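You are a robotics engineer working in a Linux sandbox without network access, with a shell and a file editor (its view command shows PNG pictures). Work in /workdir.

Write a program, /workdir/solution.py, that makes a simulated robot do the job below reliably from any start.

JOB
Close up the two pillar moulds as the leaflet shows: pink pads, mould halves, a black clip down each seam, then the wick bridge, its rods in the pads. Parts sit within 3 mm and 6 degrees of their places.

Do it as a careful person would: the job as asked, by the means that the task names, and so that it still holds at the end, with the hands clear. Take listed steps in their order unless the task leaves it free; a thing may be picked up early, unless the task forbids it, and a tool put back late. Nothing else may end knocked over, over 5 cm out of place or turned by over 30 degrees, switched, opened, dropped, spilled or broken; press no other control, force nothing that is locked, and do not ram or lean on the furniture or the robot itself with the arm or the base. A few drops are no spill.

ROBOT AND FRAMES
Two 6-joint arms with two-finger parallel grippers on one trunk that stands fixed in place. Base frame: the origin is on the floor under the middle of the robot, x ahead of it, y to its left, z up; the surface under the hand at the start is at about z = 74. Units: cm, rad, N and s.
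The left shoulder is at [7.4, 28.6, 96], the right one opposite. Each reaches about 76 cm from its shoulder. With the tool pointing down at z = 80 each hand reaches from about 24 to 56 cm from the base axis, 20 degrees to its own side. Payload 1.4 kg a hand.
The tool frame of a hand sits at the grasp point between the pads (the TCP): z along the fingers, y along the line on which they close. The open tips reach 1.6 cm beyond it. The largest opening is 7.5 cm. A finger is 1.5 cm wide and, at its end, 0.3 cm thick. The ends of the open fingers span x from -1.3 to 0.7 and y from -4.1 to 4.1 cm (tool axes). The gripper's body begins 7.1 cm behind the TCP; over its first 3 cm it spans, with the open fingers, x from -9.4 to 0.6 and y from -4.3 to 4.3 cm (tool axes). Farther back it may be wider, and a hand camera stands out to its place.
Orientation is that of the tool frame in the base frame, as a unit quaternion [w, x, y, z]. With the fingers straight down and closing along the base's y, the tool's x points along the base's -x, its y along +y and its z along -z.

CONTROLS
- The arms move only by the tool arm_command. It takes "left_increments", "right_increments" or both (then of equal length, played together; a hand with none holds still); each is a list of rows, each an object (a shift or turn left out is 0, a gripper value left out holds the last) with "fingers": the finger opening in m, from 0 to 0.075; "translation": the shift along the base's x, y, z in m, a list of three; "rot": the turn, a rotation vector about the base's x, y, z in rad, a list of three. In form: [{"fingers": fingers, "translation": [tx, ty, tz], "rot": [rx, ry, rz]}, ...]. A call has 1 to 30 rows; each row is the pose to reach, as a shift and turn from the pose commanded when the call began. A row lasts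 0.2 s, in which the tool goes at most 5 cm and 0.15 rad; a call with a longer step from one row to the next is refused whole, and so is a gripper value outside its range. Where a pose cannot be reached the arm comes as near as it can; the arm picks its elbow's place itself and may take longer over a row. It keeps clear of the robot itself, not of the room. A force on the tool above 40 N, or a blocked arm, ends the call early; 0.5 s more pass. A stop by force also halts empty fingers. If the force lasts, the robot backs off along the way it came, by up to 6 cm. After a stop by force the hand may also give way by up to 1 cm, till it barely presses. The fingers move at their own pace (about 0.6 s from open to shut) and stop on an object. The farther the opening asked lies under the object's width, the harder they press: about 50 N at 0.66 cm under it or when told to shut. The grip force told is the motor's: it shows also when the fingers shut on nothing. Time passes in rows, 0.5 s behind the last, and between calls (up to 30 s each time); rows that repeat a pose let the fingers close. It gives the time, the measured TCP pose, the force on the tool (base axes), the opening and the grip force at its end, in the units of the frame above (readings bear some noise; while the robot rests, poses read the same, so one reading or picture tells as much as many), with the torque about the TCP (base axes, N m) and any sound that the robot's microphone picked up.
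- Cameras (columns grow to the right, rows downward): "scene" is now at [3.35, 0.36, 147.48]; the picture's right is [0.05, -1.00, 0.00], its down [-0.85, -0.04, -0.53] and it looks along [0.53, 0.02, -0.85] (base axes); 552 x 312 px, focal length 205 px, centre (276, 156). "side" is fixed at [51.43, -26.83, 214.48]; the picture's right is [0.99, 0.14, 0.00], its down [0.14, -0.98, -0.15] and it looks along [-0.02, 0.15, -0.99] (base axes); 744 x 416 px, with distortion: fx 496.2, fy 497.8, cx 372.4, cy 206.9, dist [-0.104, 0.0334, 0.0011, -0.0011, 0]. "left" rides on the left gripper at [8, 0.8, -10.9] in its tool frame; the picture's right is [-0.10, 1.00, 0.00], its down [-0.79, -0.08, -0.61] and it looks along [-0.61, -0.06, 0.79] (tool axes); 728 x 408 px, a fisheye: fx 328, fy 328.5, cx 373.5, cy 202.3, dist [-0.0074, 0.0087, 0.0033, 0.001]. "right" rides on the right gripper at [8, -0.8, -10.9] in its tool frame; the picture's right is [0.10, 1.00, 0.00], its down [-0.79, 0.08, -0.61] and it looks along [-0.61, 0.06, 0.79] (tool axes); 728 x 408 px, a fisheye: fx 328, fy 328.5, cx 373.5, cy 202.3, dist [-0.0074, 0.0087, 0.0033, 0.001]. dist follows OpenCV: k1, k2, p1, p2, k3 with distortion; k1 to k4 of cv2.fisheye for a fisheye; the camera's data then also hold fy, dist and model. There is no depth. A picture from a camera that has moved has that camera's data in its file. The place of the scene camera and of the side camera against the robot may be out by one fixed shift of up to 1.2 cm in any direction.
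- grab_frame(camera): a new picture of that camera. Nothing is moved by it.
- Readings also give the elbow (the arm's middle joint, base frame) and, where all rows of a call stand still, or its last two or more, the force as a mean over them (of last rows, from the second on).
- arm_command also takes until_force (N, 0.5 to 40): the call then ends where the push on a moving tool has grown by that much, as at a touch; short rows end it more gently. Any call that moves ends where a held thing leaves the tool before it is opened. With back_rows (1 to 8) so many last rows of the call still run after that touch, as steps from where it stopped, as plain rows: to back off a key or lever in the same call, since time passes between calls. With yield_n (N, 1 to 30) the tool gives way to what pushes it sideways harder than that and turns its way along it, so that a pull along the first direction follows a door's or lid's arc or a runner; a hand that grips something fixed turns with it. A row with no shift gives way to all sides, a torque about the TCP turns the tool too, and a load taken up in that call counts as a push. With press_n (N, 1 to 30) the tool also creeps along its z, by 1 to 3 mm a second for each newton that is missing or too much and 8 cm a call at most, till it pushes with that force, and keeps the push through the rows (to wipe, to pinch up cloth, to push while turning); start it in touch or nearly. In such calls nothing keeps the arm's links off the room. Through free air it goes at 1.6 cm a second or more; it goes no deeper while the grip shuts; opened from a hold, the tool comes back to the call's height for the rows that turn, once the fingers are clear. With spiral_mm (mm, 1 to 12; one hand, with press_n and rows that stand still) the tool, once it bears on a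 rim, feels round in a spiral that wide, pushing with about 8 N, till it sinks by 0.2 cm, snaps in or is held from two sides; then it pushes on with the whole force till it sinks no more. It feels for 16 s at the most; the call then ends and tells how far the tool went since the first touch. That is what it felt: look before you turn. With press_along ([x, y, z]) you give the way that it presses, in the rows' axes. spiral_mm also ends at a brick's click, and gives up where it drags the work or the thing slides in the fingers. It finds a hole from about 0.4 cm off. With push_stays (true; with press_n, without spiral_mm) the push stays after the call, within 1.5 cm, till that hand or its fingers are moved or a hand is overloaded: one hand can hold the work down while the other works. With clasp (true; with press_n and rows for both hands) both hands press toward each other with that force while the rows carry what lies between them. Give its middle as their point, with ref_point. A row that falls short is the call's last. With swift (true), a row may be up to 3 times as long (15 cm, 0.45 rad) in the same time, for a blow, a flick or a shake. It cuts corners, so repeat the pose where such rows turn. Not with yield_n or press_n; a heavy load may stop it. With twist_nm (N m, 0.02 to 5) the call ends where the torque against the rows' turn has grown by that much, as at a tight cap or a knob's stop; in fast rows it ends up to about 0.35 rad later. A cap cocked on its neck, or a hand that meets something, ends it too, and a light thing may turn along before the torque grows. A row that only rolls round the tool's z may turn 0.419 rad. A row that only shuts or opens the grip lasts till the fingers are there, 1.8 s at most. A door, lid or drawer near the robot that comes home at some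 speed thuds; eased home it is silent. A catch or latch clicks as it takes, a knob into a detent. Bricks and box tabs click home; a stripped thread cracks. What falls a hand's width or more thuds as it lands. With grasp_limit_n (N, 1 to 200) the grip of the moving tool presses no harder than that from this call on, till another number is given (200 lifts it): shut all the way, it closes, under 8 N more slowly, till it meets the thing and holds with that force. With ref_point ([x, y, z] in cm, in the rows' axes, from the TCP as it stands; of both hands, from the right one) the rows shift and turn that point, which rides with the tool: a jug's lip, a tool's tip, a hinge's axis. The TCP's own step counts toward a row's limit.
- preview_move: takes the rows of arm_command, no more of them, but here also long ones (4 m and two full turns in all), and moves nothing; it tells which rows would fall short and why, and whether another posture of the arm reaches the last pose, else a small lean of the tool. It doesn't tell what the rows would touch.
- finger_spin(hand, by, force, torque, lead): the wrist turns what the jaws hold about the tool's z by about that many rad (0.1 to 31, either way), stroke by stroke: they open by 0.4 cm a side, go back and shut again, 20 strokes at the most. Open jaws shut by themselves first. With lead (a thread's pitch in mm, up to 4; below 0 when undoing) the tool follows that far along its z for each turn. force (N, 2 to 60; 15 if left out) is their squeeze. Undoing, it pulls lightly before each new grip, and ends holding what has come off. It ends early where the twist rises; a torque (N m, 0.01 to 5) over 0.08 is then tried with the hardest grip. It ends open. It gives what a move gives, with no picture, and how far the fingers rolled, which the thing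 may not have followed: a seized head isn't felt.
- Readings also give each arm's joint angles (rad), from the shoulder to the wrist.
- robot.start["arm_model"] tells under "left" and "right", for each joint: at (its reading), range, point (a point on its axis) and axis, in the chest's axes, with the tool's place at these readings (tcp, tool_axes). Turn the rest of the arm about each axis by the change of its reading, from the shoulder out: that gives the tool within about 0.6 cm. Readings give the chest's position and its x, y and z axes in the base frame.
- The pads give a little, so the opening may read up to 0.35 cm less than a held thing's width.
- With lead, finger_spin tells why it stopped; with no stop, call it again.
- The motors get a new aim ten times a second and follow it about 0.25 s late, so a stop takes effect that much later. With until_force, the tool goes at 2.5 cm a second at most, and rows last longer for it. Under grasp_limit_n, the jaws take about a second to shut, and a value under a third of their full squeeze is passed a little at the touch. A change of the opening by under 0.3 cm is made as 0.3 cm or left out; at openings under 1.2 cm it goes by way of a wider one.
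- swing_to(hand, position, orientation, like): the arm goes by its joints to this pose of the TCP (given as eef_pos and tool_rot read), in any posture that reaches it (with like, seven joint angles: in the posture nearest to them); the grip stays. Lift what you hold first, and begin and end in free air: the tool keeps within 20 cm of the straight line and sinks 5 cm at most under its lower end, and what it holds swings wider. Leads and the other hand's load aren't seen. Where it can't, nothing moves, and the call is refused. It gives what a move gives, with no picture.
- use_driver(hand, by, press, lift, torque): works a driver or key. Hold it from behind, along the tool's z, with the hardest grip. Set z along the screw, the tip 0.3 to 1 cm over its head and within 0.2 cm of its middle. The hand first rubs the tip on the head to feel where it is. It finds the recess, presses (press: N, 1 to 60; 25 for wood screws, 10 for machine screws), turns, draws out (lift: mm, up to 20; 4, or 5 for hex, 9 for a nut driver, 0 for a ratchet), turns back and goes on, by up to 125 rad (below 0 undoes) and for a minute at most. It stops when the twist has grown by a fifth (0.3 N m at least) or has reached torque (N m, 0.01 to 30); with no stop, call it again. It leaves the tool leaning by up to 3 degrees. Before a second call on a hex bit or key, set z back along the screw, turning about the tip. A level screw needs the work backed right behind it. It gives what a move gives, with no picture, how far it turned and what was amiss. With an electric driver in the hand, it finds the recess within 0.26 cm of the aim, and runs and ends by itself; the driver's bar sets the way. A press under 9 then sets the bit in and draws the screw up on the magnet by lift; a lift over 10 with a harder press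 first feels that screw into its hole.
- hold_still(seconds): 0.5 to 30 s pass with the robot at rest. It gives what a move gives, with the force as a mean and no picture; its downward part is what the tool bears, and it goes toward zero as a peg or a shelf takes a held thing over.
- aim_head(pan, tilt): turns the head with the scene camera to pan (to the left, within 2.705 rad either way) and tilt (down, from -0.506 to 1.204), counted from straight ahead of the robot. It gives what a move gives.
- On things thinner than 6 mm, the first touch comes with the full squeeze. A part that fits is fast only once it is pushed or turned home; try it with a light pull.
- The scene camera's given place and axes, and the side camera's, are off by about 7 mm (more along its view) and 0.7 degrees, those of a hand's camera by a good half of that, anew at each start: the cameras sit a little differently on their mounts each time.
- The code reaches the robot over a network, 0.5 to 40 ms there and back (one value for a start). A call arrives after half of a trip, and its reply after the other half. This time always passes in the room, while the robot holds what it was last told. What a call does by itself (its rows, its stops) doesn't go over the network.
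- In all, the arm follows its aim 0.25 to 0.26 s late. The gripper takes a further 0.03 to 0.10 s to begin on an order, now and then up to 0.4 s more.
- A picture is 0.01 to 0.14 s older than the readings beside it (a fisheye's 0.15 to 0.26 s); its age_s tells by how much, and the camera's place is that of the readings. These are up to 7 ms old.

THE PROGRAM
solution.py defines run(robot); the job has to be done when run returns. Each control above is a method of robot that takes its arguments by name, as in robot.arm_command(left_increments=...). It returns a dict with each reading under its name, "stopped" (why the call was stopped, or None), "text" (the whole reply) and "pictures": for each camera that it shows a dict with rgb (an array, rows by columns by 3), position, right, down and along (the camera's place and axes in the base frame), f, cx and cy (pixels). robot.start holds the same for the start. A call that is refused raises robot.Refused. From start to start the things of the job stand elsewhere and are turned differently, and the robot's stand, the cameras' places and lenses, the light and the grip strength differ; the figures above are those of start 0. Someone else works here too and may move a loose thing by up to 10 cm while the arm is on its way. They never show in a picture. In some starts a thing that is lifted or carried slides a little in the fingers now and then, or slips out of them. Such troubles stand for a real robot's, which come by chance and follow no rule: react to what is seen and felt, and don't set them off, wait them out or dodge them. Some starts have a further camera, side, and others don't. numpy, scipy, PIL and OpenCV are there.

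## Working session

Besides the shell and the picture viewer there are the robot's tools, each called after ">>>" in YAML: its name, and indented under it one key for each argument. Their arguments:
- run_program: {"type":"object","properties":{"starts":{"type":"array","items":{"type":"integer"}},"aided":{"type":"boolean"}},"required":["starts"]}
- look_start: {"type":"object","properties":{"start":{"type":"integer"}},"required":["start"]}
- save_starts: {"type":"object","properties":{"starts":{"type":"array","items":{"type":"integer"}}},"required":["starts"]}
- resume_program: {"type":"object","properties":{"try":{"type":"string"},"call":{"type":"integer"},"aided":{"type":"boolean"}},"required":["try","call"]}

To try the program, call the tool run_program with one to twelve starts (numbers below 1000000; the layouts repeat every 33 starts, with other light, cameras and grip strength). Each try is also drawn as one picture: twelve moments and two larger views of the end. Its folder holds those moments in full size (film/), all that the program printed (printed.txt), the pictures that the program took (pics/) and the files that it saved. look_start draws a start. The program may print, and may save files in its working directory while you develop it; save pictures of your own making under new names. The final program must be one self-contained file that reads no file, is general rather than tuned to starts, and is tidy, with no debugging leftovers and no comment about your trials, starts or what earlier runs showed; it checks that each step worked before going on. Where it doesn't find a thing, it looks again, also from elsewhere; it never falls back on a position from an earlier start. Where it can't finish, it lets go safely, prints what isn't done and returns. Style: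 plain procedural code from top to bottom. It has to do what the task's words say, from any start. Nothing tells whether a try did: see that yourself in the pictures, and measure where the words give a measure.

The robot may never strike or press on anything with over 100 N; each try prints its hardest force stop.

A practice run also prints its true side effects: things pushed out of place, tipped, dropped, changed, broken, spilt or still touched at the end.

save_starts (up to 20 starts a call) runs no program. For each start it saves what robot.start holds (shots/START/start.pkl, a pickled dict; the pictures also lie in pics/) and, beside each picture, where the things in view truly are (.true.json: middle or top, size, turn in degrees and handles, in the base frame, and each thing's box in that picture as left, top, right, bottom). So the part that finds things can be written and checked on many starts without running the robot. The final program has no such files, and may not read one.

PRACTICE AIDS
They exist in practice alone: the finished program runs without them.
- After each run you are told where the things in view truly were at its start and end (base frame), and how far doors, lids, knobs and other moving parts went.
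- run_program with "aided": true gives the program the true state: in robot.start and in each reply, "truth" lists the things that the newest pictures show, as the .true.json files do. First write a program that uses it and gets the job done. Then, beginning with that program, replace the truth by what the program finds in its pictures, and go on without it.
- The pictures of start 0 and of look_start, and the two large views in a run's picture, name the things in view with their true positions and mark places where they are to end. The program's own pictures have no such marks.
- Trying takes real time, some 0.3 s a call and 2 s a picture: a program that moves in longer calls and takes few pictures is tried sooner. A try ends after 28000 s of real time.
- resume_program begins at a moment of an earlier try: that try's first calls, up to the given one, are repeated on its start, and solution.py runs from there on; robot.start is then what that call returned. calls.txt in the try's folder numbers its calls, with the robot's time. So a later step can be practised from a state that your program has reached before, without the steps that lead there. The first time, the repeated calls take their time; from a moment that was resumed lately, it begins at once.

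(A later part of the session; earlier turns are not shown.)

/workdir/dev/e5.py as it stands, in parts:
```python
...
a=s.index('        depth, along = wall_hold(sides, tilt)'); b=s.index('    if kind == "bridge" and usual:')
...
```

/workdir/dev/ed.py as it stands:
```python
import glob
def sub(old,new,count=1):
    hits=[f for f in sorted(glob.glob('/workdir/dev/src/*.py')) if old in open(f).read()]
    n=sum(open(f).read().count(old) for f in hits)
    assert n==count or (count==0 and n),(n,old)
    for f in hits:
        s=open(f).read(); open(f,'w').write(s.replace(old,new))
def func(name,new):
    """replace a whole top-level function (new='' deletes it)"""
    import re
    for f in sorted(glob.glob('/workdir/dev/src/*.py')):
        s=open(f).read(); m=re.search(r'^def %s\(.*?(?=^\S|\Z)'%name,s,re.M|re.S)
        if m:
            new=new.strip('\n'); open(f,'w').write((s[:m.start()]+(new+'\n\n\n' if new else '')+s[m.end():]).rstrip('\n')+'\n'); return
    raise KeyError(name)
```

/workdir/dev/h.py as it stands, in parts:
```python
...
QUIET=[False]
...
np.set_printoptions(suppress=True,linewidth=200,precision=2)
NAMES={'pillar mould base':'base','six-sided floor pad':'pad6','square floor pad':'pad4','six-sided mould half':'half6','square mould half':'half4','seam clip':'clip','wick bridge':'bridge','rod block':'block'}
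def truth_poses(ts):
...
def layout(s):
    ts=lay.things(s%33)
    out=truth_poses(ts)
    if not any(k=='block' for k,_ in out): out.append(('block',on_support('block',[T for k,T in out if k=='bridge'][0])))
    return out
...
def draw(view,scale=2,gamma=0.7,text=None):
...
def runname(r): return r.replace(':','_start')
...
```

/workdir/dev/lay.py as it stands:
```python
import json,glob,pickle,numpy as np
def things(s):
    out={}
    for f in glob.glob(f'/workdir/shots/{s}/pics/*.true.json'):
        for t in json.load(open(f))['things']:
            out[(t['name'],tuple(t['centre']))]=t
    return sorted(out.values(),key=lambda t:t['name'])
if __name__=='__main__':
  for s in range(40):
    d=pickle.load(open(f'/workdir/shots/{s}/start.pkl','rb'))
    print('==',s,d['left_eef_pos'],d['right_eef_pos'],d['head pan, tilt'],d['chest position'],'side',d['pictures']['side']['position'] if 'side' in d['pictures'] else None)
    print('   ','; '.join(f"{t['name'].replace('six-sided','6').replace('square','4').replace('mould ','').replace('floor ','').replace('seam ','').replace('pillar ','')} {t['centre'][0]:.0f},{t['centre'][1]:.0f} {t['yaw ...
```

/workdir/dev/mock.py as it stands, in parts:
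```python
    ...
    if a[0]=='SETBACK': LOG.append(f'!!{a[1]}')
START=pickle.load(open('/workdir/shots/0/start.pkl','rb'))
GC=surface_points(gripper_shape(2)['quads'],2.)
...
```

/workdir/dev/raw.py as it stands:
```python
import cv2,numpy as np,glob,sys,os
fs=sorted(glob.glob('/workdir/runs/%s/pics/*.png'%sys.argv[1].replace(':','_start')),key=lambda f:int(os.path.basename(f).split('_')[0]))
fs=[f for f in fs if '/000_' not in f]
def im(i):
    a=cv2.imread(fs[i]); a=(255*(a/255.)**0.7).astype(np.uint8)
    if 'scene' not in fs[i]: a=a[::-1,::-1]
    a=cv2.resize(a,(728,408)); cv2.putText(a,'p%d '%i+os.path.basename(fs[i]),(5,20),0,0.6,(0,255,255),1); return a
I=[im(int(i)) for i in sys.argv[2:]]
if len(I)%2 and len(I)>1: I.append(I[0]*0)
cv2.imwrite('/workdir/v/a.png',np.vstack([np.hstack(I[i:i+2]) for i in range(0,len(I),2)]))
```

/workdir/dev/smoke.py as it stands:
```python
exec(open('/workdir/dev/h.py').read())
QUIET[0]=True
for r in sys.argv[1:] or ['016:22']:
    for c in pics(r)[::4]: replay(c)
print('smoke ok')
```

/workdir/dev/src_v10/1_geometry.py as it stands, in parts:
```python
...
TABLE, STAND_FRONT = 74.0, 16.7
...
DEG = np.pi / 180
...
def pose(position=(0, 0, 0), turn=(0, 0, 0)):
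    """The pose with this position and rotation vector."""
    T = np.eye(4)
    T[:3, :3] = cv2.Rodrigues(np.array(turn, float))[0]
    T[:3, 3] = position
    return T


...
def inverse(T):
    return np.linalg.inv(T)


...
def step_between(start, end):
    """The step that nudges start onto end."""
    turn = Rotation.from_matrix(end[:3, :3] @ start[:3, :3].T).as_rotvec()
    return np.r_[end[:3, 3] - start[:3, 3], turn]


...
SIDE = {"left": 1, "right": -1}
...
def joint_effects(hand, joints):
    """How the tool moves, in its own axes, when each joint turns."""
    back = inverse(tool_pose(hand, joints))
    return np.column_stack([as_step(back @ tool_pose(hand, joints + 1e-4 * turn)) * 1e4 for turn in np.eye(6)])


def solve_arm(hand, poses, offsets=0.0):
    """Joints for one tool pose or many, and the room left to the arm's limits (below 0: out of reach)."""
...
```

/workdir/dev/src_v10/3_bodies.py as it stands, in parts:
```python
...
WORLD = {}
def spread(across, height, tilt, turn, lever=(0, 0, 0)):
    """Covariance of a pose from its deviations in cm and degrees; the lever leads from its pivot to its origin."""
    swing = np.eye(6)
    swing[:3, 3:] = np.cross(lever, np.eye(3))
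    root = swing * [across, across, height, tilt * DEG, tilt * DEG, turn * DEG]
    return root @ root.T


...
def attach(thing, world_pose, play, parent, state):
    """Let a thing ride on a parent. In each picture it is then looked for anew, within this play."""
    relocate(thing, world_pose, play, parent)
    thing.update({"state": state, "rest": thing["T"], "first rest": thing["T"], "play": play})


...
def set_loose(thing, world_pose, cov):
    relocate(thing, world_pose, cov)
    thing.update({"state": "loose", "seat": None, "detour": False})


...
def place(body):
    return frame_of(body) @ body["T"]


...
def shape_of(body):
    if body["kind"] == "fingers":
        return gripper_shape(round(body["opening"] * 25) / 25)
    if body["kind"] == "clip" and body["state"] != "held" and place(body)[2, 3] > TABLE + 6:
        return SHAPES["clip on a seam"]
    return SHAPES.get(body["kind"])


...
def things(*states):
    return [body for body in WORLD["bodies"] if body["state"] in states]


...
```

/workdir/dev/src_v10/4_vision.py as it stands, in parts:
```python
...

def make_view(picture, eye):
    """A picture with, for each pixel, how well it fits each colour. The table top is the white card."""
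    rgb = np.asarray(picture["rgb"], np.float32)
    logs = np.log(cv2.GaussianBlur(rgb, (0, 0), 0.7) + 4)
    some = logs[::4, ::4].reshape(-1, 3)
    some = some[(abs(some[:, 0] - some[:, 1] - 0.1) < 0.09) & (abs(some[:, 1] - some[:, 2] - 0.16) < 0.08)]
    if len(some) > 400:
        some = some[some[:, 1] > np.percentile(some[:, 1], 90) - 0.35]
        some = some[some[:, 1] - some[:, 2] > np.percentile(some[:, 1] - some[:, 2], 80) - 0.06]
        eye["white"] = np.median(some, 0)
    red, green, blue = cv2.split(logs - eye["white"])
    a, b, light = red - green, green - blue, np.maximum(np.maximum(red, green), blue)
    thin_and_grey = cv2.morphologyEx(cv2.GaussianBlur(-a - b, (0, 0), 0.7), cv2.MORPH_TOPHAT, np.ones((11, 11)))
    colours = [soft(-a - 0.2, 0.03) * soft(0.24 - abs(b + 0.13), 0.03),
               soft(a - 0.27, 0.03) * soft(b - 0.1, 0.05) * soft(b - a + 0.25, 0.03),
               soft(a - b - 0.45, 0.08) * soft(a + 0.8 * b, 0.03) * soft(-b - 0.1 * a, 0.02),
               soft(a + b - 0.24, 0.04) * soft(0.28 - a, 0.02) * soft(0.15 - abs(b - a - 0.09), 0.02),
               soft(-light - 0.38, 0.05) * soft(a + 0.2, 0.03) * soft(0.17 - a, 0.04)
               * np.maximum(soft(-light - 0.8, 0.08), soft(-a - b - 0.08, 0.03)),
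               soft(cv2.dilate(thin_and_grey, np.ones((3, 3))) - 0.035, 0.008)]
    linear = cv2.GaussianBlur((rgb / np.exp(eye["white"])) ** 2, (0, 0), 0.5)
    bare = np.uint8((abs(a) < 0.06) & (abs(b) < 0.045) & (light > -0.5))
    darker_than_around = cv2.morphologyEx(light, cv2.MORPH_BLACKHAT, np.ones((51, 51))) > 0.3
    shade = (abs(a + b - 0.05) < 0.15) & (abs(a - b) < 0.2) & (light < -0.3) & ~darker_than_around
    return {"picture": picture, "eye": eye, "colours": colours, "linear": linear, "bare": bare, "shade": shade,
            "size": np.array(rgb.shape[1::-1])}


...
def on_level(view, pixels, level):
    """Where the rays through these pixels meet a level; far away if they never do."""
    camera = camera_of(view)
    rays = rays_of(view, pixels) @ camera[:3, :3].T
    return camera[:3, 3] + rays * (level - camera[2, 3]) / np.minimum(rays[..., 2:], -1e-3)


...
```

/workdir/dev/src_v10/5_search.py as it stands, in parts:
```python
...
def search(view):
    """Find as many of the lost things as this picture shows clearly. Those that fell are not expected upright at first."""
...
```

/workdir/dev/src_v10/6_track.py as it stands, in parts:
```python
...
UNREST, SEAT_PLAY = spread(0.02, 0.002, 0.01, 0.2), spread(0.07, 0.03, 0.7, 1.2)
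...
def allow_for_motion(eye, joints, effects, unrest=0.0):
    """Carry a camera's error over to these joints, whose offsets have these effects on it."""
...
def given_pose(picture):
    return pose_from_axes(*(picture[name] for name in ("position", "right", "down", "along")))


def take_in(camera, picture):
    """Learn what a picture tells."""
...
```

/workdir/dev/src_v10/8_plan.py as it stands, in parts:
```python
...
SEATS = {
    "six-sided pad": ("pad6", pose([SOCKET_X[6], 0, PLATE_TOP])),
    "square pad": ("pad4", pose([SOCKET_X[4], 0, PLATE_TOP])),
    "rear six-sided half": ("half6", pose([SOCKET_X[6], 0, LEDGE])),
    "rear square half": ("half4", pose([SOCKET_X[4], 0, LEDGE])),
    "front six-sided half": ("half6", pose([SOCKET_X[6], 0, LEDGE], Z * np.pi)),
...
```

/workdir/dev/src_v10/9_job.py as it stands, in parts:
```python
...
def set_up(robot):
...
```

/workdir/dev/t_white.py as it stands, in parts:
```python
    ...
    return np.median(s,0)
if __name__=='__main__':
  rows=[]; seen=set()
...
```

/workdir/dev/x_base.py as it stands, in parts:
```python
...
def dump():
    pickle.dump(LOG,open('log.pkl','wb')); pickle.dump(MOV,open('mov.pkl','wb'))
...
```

View /workdir/v/b.png

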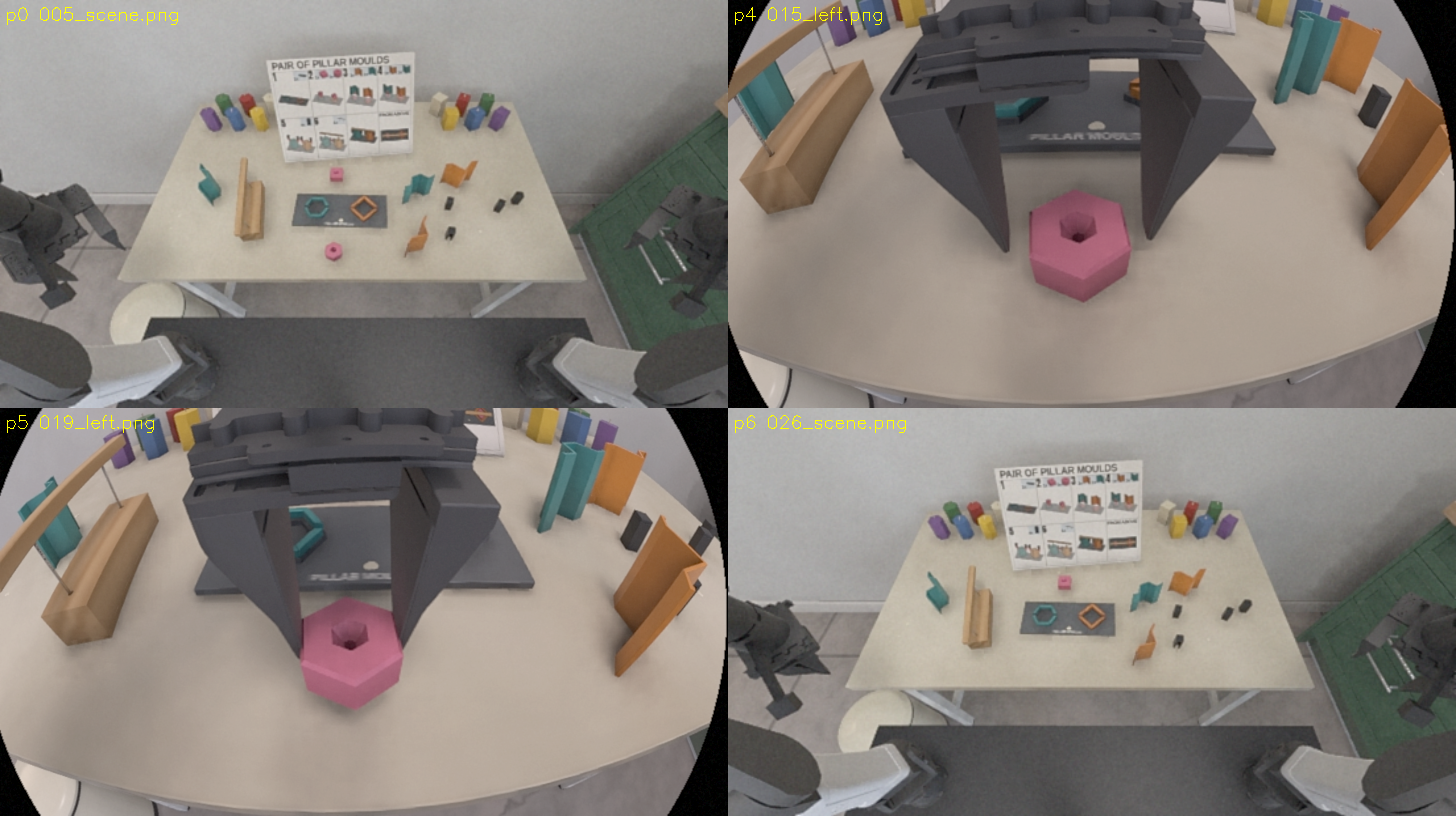

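```bash
cd /workdir/dev; export OMP_NUM_THREADS=1; cat > t_white2.py <<'E'
exec(open('/workdir/dev/h.py').read())
import os
def load(f):
    p=json.load(open(f[:-4]+'.json')); p['rgb']=cv2.imread(f)[:,:,::-1].copy(); return p
part=int(sys.argv[1]); seen=set(); out=[]
for d in sorted(glob.glob('/workdir/runs/0*_start*'),reverse=True):
    s=int(d.split('start')[-1])
    fs=sorted((f for f in glob.glob(d+'/pics/*.png') if '/000_' not in f and 'side' not in f),key=lambda f:int(os.path.basename(f).split('_')[0]))
    if s in seen or len(fs)<30: continue
    seen.add(s)
    if len(seen)%2!=part: continue
    for cam in ('scene','left','right'):
        for f in [f for f in fs if cam in f][::1 if cam=='scene' else 4]:
            p=load(f); logs=np.log(cv2.GaussianBlur(np.float32(p['rgb']),(0,0),0.7)+4)
            e={'T':np.eye(4),'parent':None,'reading':given_pose(p),'mount':np.eye(4)}
            v={'picture':p,'eye':e,'size':np.array(p['rgb'].shape[1::-1])}
            grid=np.stack(np.meshgrid(*(np.arange(0,c,8) for c in v['size'])),-1)
            out.append((s,cam,f,logs[::8,::8].reshape(-1,3).astype(np.float16),on_level(v,grid,TABLE).reshape(-1,3)[:,:2].clip(-999,999).astype(np.float16)))
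pickle.dump(out,open(f'/tmp/w{part}.pkl','wb')); print(len(out))
E
time (python t_white2.py 0 & python t_white2.py 1; wait)
cat > t_white3.py <<'E'
import pickle,numpy as np,collections
D=pickle.load(open('/tmp/w0.pkl','rb'))+pickle.load(open('/tmp/w1.pkl','rb'))
def pick(some):
    if len(some)<=100: return None
    some=some[some[:,1]>np.percentile(some[:,1],90)-0.35]
    some=some[some[:,1]-some[:,2]>np.percentile(some[:,1]-some[:,2],80)-0.06]
    return np.median(some,0)
def old(L,G,w): return pick(L[(abs(L[:,0]-L[:,1]-0.1)<0.09)&(abs(L[:,1]-L[:,2]-0.16)<0.08)])
def wide(L,G,w):
    m=(G[:,0]>20)&(G[:,0]<75)&(abs(G[:,1])<60)
    return pick(L[m&(abs(L[:,0]-L[:,1]-0.09)<0.15)&(abs(L[:,1]-L[:,2]-0.135)<0.13)])
def nogeo(L,G,w): return pick(L[(abs(L[:,0]-L[:,1]-0.09)<0.15)&(abs(L[:,1]-L[:,2]-0.135)<0.13)])
M={'old':old,'wide':wide,'nogeo':nogeo}
R={k:[] for k in M}
for k,f in M.items():
    st={}
    for s,cam,fn,L,G in D:
        w=st.get((s,cam),np.log([165,150,130.])); n=f(L.astype(np.float32),G,w); w=w if n is None else n; st[s,cam]=w; R[k].append([w[0]-w[1],w[1]-w[2],w[1],n is None])
R={k:np.array(v) for k,v in R.items()}
keys=[(d[0],d[1]) for d in D]; idx=collections.defaultdict(list)
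for i,k in enumerate(keys): idx[k].append(i)
ref=np.array([np.median(R['wide'][idx[k]],0) for k in keys])
np.set_printoptions(precision=3,suppress=True,linewidth=200)
for k in M:
    e=R[k]-ref; bad=np.flatnonzero(abs(e[:,:2]).max(1)>0.035); d=R[k]-R['old']
    print(k,'none',R[k][:,3].sum(),'bad',len(bad),'of',len(e),'vs old: mean',d[:,:3].mean(0),'p99',np.percentile(abs(d[:,:3]),[90,99],axis=0).ravel(),collections.Counter(keys[i] for i in bad).most_common(8))
d=R['wide']-R['old']
for i in [i for i in np.argsort(-abs(d[:,:3]*[1,1,.25]).max(1)) if keys[i]!=(157,'left')][:24]: print(D[i][2][14:],R['old'][i],R['wide'][i],ref[i,:3])
E
python t_white3.py
```

```text
2719
2978
old none 33.0 bad 58 of 5697 vs old: mean [0. 0. 0.] p99 [0. 0. 0. 0. 0. 0.] [((157, 'left'), 40), ((103, 'right'), 14), ((37, 'left'), 4)]
wide none 5.0 bad 0 of 5697 vs old: mean [-0.001 -0.001  0.006] p99 [0.004 0.004 0.016 0.027 0.02  0.113] []
nogeo none 0.0 bad 47 of 5697 vs old: mean [-0.001 -0.002  0.006] p99 [0.004 0.004 0.012 0.043 0.086 0.129] [((11, 'left'), 6), ((11, 'right'), 4), ((166, 'right'), 3), ((58, 'right'), 3), ((8, 'right'), 3), ((133, 'right'), 3), ((166, 'left'), 2), ((140, 'right'), 2)]
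019_start103/pics/230_right.png [0.164 0.102 5.012 0.   ] [0.219 0.215 4.863 0.   ] [0.203 0.195 4.922]
019_start103/pics/132_right.png [0.164 0.105 5.062 0.   ] [0.211 0.211 4.926 0.   ] [0.203 0.195 4.922]
019_start103/pics/422_right.png [0.172 0.105 4.977 0.   ] [0.207 0.203 4.875 0.   ] [0.203 0.195 4.922]
019_start103/pics/324_right.png [0.156 0.098 4.82  0.   ] [0.195 0.191 4.922 0.   ] [0.203 0.195 4.922]
019_start103/pics/292_right.png [0.164 0.098 5.035 0.   ] [0.199 0.191 4.961 0.   ] [0.203 0.195 4.922]
019_start103/pics/382_right.png [0.168 0.102 5.043 0.   ] [0.199 0.195 4.984 0.   ] [0.203 0.195 4.922]
019_start103/pics/302_right.png [0.164 0.098 4.977 0.   ] [0.203 0.191 4.902 0.   ] [0.203 0.195 4.922]
019_start103/pics/283_right.png [0.162 0.1   5.096 0.   ] [0.199 0.191 5.012 0.   ] [0.203 0.195 4.922]
019_start103/pics/399_right.png [0.174 0.102 5.018 0.   ] [0.203 0.191 4.949 0.   ] [0.203 0.195 4.922]
019_start103/pics/122_right.png [0.172 0.109 4.969 0.   ] [0.201 0.199 4.902 0.   ] [0.203 0.195 4.922]
019_start103/pics/390_right.png [0.168 0.105 5.031 0.   ] [0.203 0.195 4.969 0.   ] [0.203 0.195 4.922]
014_start37/pics/536_left.png [0.051 0.102 4.793 0.   ] [0.    0.09  4.977 0.   ] [0.    0.098 4.904]
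014_start37/pics/519_left.png [0.047 0.131 4.748 0.   ] [0.    0.086 4.941 0.   ] [0.    0.098 4.904]
014_start37/pics/511_left.png [0.025 0.102 4.678 0.   ] [0.    0.094 4.871 0.   ] [0.    0.098 4.904]
019_start103/pics/220_right.png [0.18  0.16  4.844 0.   ] [0.207 0.207 4.906 0.   ] [0.203 0.195 4.922]
014_start37/pics/172_left.png [0.021 0.098 4.748 0.   ] [0.    0.102 4.926 0.   ] [0.    0.098 4.904]
014_start37/pics/160_left.png [0.027 0.133 4.738 0.   ] [0.    0.098 4.914 0.   ] [0.    0.098 4.904]
025_start133/pics/059_right.png [0.107 0.135 4.752 0.   ] [0.102 0.141 4.578 0.   ] [0.113 0.168 4.922]
014_start37/pics/502_left.png [0.023 0.107 4.742 0.   ] [0.    0.094 4.91  0.   ] [0.    0.098 4.904]
014_start37/pics/528_left.png [0.039 0.113 4.738 0.   ] [0.    0.09  4.902 0.   ] [0.    0.098 4.904]
014_start37/pics/064_left.png [0.023 0.102 4.762 0.   ] [0.    0.098 4.918 0.   ] [0.    0.098 4.904]
014_start37/pics/254_left.png [0.021 0.117 4.752 0.   ] [0.    0.098 4.902 0.   ] [0.    0.098 4.904]
019_start103/pics/409_right.png [0.18  0.154 4.875 0.   ] [0.203 0.191 4.828 0.   ] [0.203 0.195 4.922]
014_start37/pics/458_left.png [0.016 0.105 4.789 0.   ] [0.    0.094 4.938 0.   ] [0.    0.098 4.904]
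real	0m57.797s
user	1m37.368s
sys	0m5.455s
```

```bash
cd /workdir; cat runs/01[3-8]_*/trace.txt runs/02[67]_*/trace.txt | grep "seated clip" | python -c "
import sys,re,numpy as np
R=[]
for l in sys.stdin:
    m=re.search(r'seated clip (\d )?\[(.*?)\] (\d+) ([\d.]+)',l)
    R.append([float(x) for x in m[2].split()]+[int(m[3]),float(m[4]),int(m[1] or 0)])
R=np.array(R); d=np.linalg.norm(R[:,:3],axis=1); a=np.linalg.norm(R[:,3:6],axis=1)
np.set_printoptions(precision=1,suppress=True,linewidth=200)
print(len(R),np.percentile(d,[50,90,97,99]),np.percentile(a,[50,90,97,99])); print(R[(d>2.2)|(a>3.5)])
"; ls runs/030_start146/pics | grep png | grep -v ^000 | awk '{print NR-1":"$0}' | tail -75 | tr '\n' ' '; ls runs/030_start150/film
```

```text
312 [1.  1.6 1.7 2.2] [1.1 2.  2.7 4.4]
[[-2.7 -0.1 -0.7  2.   2.9  4.5 17.   0.8  0. ]
 [-3.  -0.5  0.7 -0.7 -0.  -1.3 22.   0.7  0. ]
 [-1.5  0.8 -1.  -0.  -4.5 -0.  18.   0.8  0. ]
 [ 1.  -0.8 -1.4  0.1  5.7 -1.  19.   0.7  0. ]
 [ 2.  -0.3 -1.3 -0.2 11.5  1.  24.   0.7  0. ]]
87:248_right.png 88:250_right.png 89:253_right.png 90:255_right.png 91:257_right.png 92:259_right.png 93:261_right.png 94:263_right.png 95:267_right.png 96:272_left.png 97:274_left.png 98:276_left.png 99:279_left.png 100:282_left.png 101:284_left.png 102:286_left.png 103:291_left.png 104:293_left.png 105:295_left.png 106:298_left.png 107:300_left.png 108:303_left.png 109:305_left.png 110:307_left.png 111:309_left.png 112:311_left.png 113:314_left.png 114:316_left.png 115:318_left.png 116:320_left.png 117:322_left.png 118:324_left.png 119:328_left.png 120:332_right.png 121:334_right.png 122:336_right.png 123:339_right.png 124:342_right.png 125:344_right.png 126:346_right.png 127:349_right.png 128:351_right.png 129:353_right.png 130:355_right.png 131:357_right.png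 132:361_right.png 133:364_right.png 134:366_right.png 135:369_right.png 136:372_right.png 137:375_right.png 138:377_right.png 139:379_right.png 140:381_right.png 141:383_right.png 142:385_right.png 143:387_right.png 144:390_right.png 145:392_right.png 146:394_right.png 147:396_right.png 148:400_right.png 149:404_left.png 150:406_left.png 151:408_left.png 152:411_left.png 153:415_left.png 154:417_left.png 155:419_left.png 156:421_left.png 157:423_left.png 158:425_left.png 159:427_left.png 160:429_left.png 161:434_left.png 00_0s.png
01_21s.png
02_40s.png
03_66s.png
04_89s.png
05_115s.png
06_140s.png
07_179s.png
08_213s.png
09_270s.png
10_317s.png
11_401s.png
```

```bash
cd /workdir/dev; export OMP_NUM_THREADS=1; python - <<'E'
from ed import *
sub('''def make_view(picture, eye):
    """A picture with, for each pixel, how well it fits each colour. The table top is the white card."""
    rgb = np.asarray(picture["rgb"], np.float32)
    logs = np.log(cv2.GaussianBlur(rgb, (0, 0), 0.7) + 4)
    some = logs[::4, ::4].reshape(-1, 3)
    some = some[(abs(some[:, 0] - some[:, 1] - 0.1) < 0.09) & (abs(some[:, 1] - some[:, 2] - 0.16) < 0.08)]
    if len(some) > 400:
        some = some[some[:, 1] > np.percentile(some[:, 1], 90) - 0.35]
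        some = some[some[:, 1] - some[:, 2] > np.percentile(some[:, 1] - some[:, 2], 80) - 0.06]
        eye["white"] = np.median(some, 0)
''','''def balance_white(view, logs):
    """Take the table top as the camera's white card: of all that is pale in the work area, it is the most yellow."""
    grid = np.stack(np.meshgrid(*(np.arange(0, count, 4) for count in view["size"])), -1)
    some = logs[::4, ::4][(abs(on_level(view, grid, TABLE)[..., :2] - [47.5, 0]) < [27.5, 60]).all(-1)]
    some = some[(abs(some[:, 0] - some[:, 1] - 0.09) < 0.15) & (abs(some[:, 1] - some[:, 2] - 0.135) < 0.13)]
    if len(some) > 400:
        some = some[some[:, 1] > np.percentile(some[:, 1], 90) - 0.35]
        some = some[some[:, 1] - some[:, 2] > np.percentile(some[:, 1] - some[:, 2], 80) - 0.06]
        view["eye"]["white"] = np.median(some, 0)


def make_view(picture, eye):
    """A picture with, for each pixel, how well it fits each colour."""
    rgb = np.asarray(picture["rgb"], np.float32)
    view = {"picture": picture, "eye": eye, "size": np.array(rgb.shape[1::-1])}
    logs = np.log(cv2.GaussianBlur(rgb, (0, 0), 0.7) + 4)
    balance_white(view, logs)
''')
sub('''    return {"picture": picture, "eye": eye, "colours": colours, "linear": linear, "bare": bare, "shade": shade,
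            "size": np.array(rgb.shape[1::-1])}''','''    return {**view, "colours": colours, "linear": linear, "bare": bare, "shade": shade}''')
E
python smoke.py; python raw.py 030:146 126 128 129 130 131 132; python mock.py -v 18 | head -8 | cut -c1-200; ls charts.pkl
```

```text
smoke ok
JOB six-sided pad
plan pad6 loose left tilt 4 extra 0 cost 1.6 direct 1.6 pick 0.0 seat 1.6 None
JOB six-sided pad
plan pad6 held left tilt 0 extra 0 cost 1.64 direct 1.64 pick 0.0 seat 1.6 None
seated pad6 0 [ 0. -0.  0.  0.  0.  0.] 50 1.0
JOB square pad
plan pad4 loose left tilt 32 extra 0 cost 2.83 direct 2.83 pick 0.0 seat 1.69 None
JOB square padls: cannot access 'charts.pkl': No such file or directory
```

View /workdir/v/a.png

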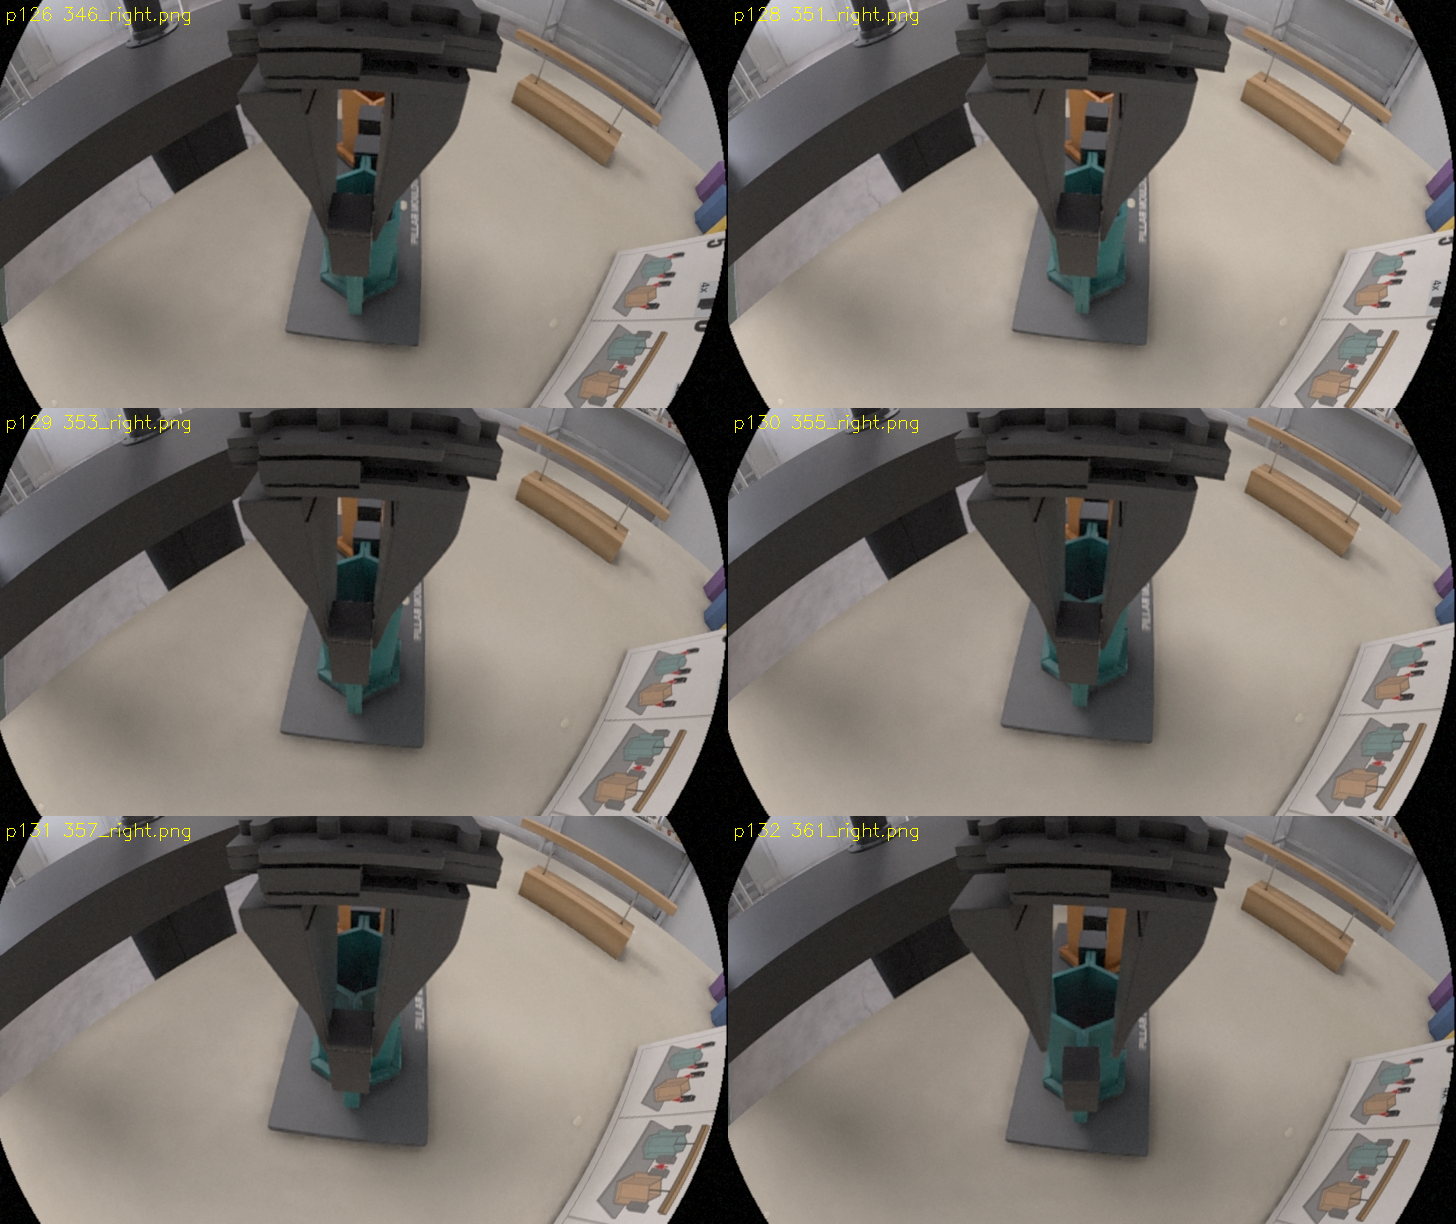

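```bash
cd /workdir/dev; export OMP_NUM_THREADS=1; cat > t_fin.py <<'E'
import sys; A=sys.argv[1:]; sys.argv=sys.argv[:1]
exec(open('/workdir/dev/h.py').read()); QUIET[0]=True
import os
START=pickle.load(open('/workdir/shots/0/start.pkl','rb'))
class R: start=START
def files(run): return sorted((f for f in glob.glob(f'/workdir/runs/{runname(run)}/pics/*.png') if '/000_' not in f),key=lambda f:int(os.path.basename(f).split('_')[0]))
def load(f):
    p=json.load(open(f[:-4]+'.json')); p['rgb']=cv2.imread(f)[:,:,::-1].copy(); return p
def stage(S,n):
    set_up(R); L=layout(S)
    for k in ('base','block'): set_loose(WORLD[k],[T for kk,T in L if kk==k][0],spread(.05,.01,.05,.3))
    for name in list(SEATS)[:n]: seat_it(name)
def seat_it(name):
    k,seat=SEATS[name]; b=next(b for b in things('lost','stored') if b['kind'].endswith(k)); b['kind']=k
    attach(b,place(WORLD['base'])@seat,SEAT_PLAY*4,WORLD['base'],'seated'); b['seat']=name
def search(view): return []
def show(f,opening=None):
    cam=f.split('_')[-1][:-4]; p=load(f)
    if cam in SIDE:
        e=WORLD['eyes'][cam]; j=solve_arm(cam,given_pose(p)@inverse(e['mount']))[0]; allow_for_motion(e,j,joint_effects(cam,j))
        if opening is not None: WORLD['arms'][cam]['fingers']['opening']=opening
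    return take_in(cam,p)
def report(i,names):
    for b in things('seated'):
        if any(n in b['seat'] for n in names) and b['seen']>8:
            m=pose(shape_of(b)['middle']); print('  ',i,b['seat'],(step_between(b['rest']@m,b['T']@m)*np.repeat([10,1/DEG],3)).round(1),b['seen'],round(b['agrees'],2))
if __name__=='__main__':
    F=files('030:146'); ims=[]
    for i,n,op in ((95,6,1.4),(119,8,2.8),(120,8,3.7),(132,9,2.8),(133,9,3.7),(148,10,2.8),(149,10,3.6),(161,11,2.7)):
        stage(146,n)
        for _ in range(3): v=show(F[i],op)
        print(i,os.path.basename(F[i]),round(WORLD['base']['agrees'],2)); report(i,['six-sided half',"six-sided mould"]); ims.append(draw(v,1,text=str(i)))
    cv2.imwrite('/workdir/v/a.png',np.vstack([np.hstack(ims[i:i+2]) for i in range(0,8,2)]))
E
python t_fin.py; sed -n 60,159p src/2_shapes.py | grep -n -i -B1 -A6 "clip\|bridge" | head -90
```

```text
95 267_right.png 0.79
   95 rear six-sided half [ 0.4 -4.3  0.4  2.2 -0.3 -2.7] 18 0.74
   95 front six-sided half [-0.1 -0.4  0.   0.1 -0.4  0.7] 21 0.5
119 328_left.png 0.89
   119 rear six-sided half [-0.2 -0.1  0.1  0.6  0.2  1. ] 27 0.89
   119 front six-sided half [ 0.3 -0.8 -0.   0.4  0.2  1. ] 12 0.99
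   119 six-sided mould's inner clip [ 0.4 -0.3 -0.2  0.2  1.  -0.1] 38 0.96
120 332_right.png 0.96
   120 front six-sided half [-0.1 -0.3 -0.1  0.3  0.1  0.1] 35 0.91
132 361_right.png 0.85
   132 rear six-sided half [-1.3 -0.3  0.4 -0.2  0.2  1.3] 22 0.96
   132 front six-sided half [ 0.2 -0.4 -0.1  0.2 -0.1  1.5] 16 0.99
   132 six-sided mould's inner clip [ 0.1  0.2  0.1 -0.4  0.8  1.9] 20 0.91
   132 six-sided mould's outer clip [-0.5 -2.3 -0.2  0.1 -1.7  4.5] 39 0.92
133 364_right.png 0.0
148 400_right.png 0.98
149 404_left.png 0.56
   149 front six-sided half [ 0.5 -0.8 -0.2  0.5 -0.   1.7] 25 0.85
   149 six-sided mould's outer clip [-0.8 -1.7 -0.1  0.2 -0.3  0.8] 9 0.99
161 434_left.png 0.89
   161 rear six-sided half [-0.2 -0.3  0.2  0.4  0.4  1.5] 27 0.93
   161 front six-sided half [ 0.2 -0.7 -0.1  0.6  0.2  0.5] 13 0.9
52-
53:def clip_shape():
54-    """A channel that is open towards -x and closed at the top."""
55-    outer = [[-1, -0.94], [1, -0.94], [1, 0.94], [-1, 0.94]]
56-    inner = [[-1, -0.4], [0, -0.4], [0, 0.4], [-1, 0.4]]
57:    cap = box(-1, 0, -0.4, 0.4, CLIP_HEIGHT - CLIP_CAP, CLIP_HEIGHT)
58:    return make_shape((wall(outer, inner, 0, CLIP_HEIGHT), DARK), (cap, DARK))
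59-
60-
61:def bridge_pieces(lift):
62-    bar = box(-12.4, 12.4, -0.79, 0.79, ROD_LENGTH, ROD_LENGTH + 1.3)
63-    rods = with_twin(box(6.65, 6.95, -0.15, 0.15, 0, ROD_LENGTH))
64-    return (bar + Z * lift, WOOD), (rods + Z * lift, UNMODELLED)
65-
66-
67-@functools.lru_cache(maxsize=None)
--
81-SHAPES = {"base": base_shape(), "pad6": pad_shape(6), "pad4": pad_shape(4),
82:          "half6": half_shape(6), "half4": half_shape(4), "clip": clip_shape(),
83:          "unread clip": make_shape((box(-0.97, 0.97, -0.97, 0.97, 0, CLIP_HEIGHT), DARK)),
84:          "clip on a seam": make_shape((box(-1, 1, -0.94, 0.94, 0, CLIP_HEIGHT), DARK)),     # its slot is all shadow
85:          "bridge": make_shape(*bridge_pieces(0)), "block": make_shape(BLOCK),
86:          "loaded block": make_shape(BLOCK, *bridge_pieces(BRIDGE_IN_BLOCK)),
87-          "robot stand": make_shape((box(-8, STAND_FRONT, -45, 45, 81, 85.3), UNMODELLED))}
88-CLOUDS = {kind: surface_points(shape["quads"], 3.0) + X if kind == "robot stand" else surface_points(shape["quads"], 0.9)
89-          for kind, shape in SHAPES.items()}
90-# The ways a thing can rest, upright first, each with the turn in degrees after which it looks the same.
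91-STANCES = {kind: [(pose(turn=X * roll * DEG) @ pose(turn=Z * spin * DEG), period) for roll, spin, period in ways]
92-           for kinds, ways in {
--
98-               ("half4",): [(0, 0, 360), (90, 0, 180), (-90, 30.3, 360)],
99:               ("clip", "unread clip"): [(0, 0, 90), (180, 0, 90), (90, 0, 180)],
100:               ("bridge",): [(0, 0, 180), (86, 0, 360), (180, 0, 180)]}.items() for kind in kinds}
```

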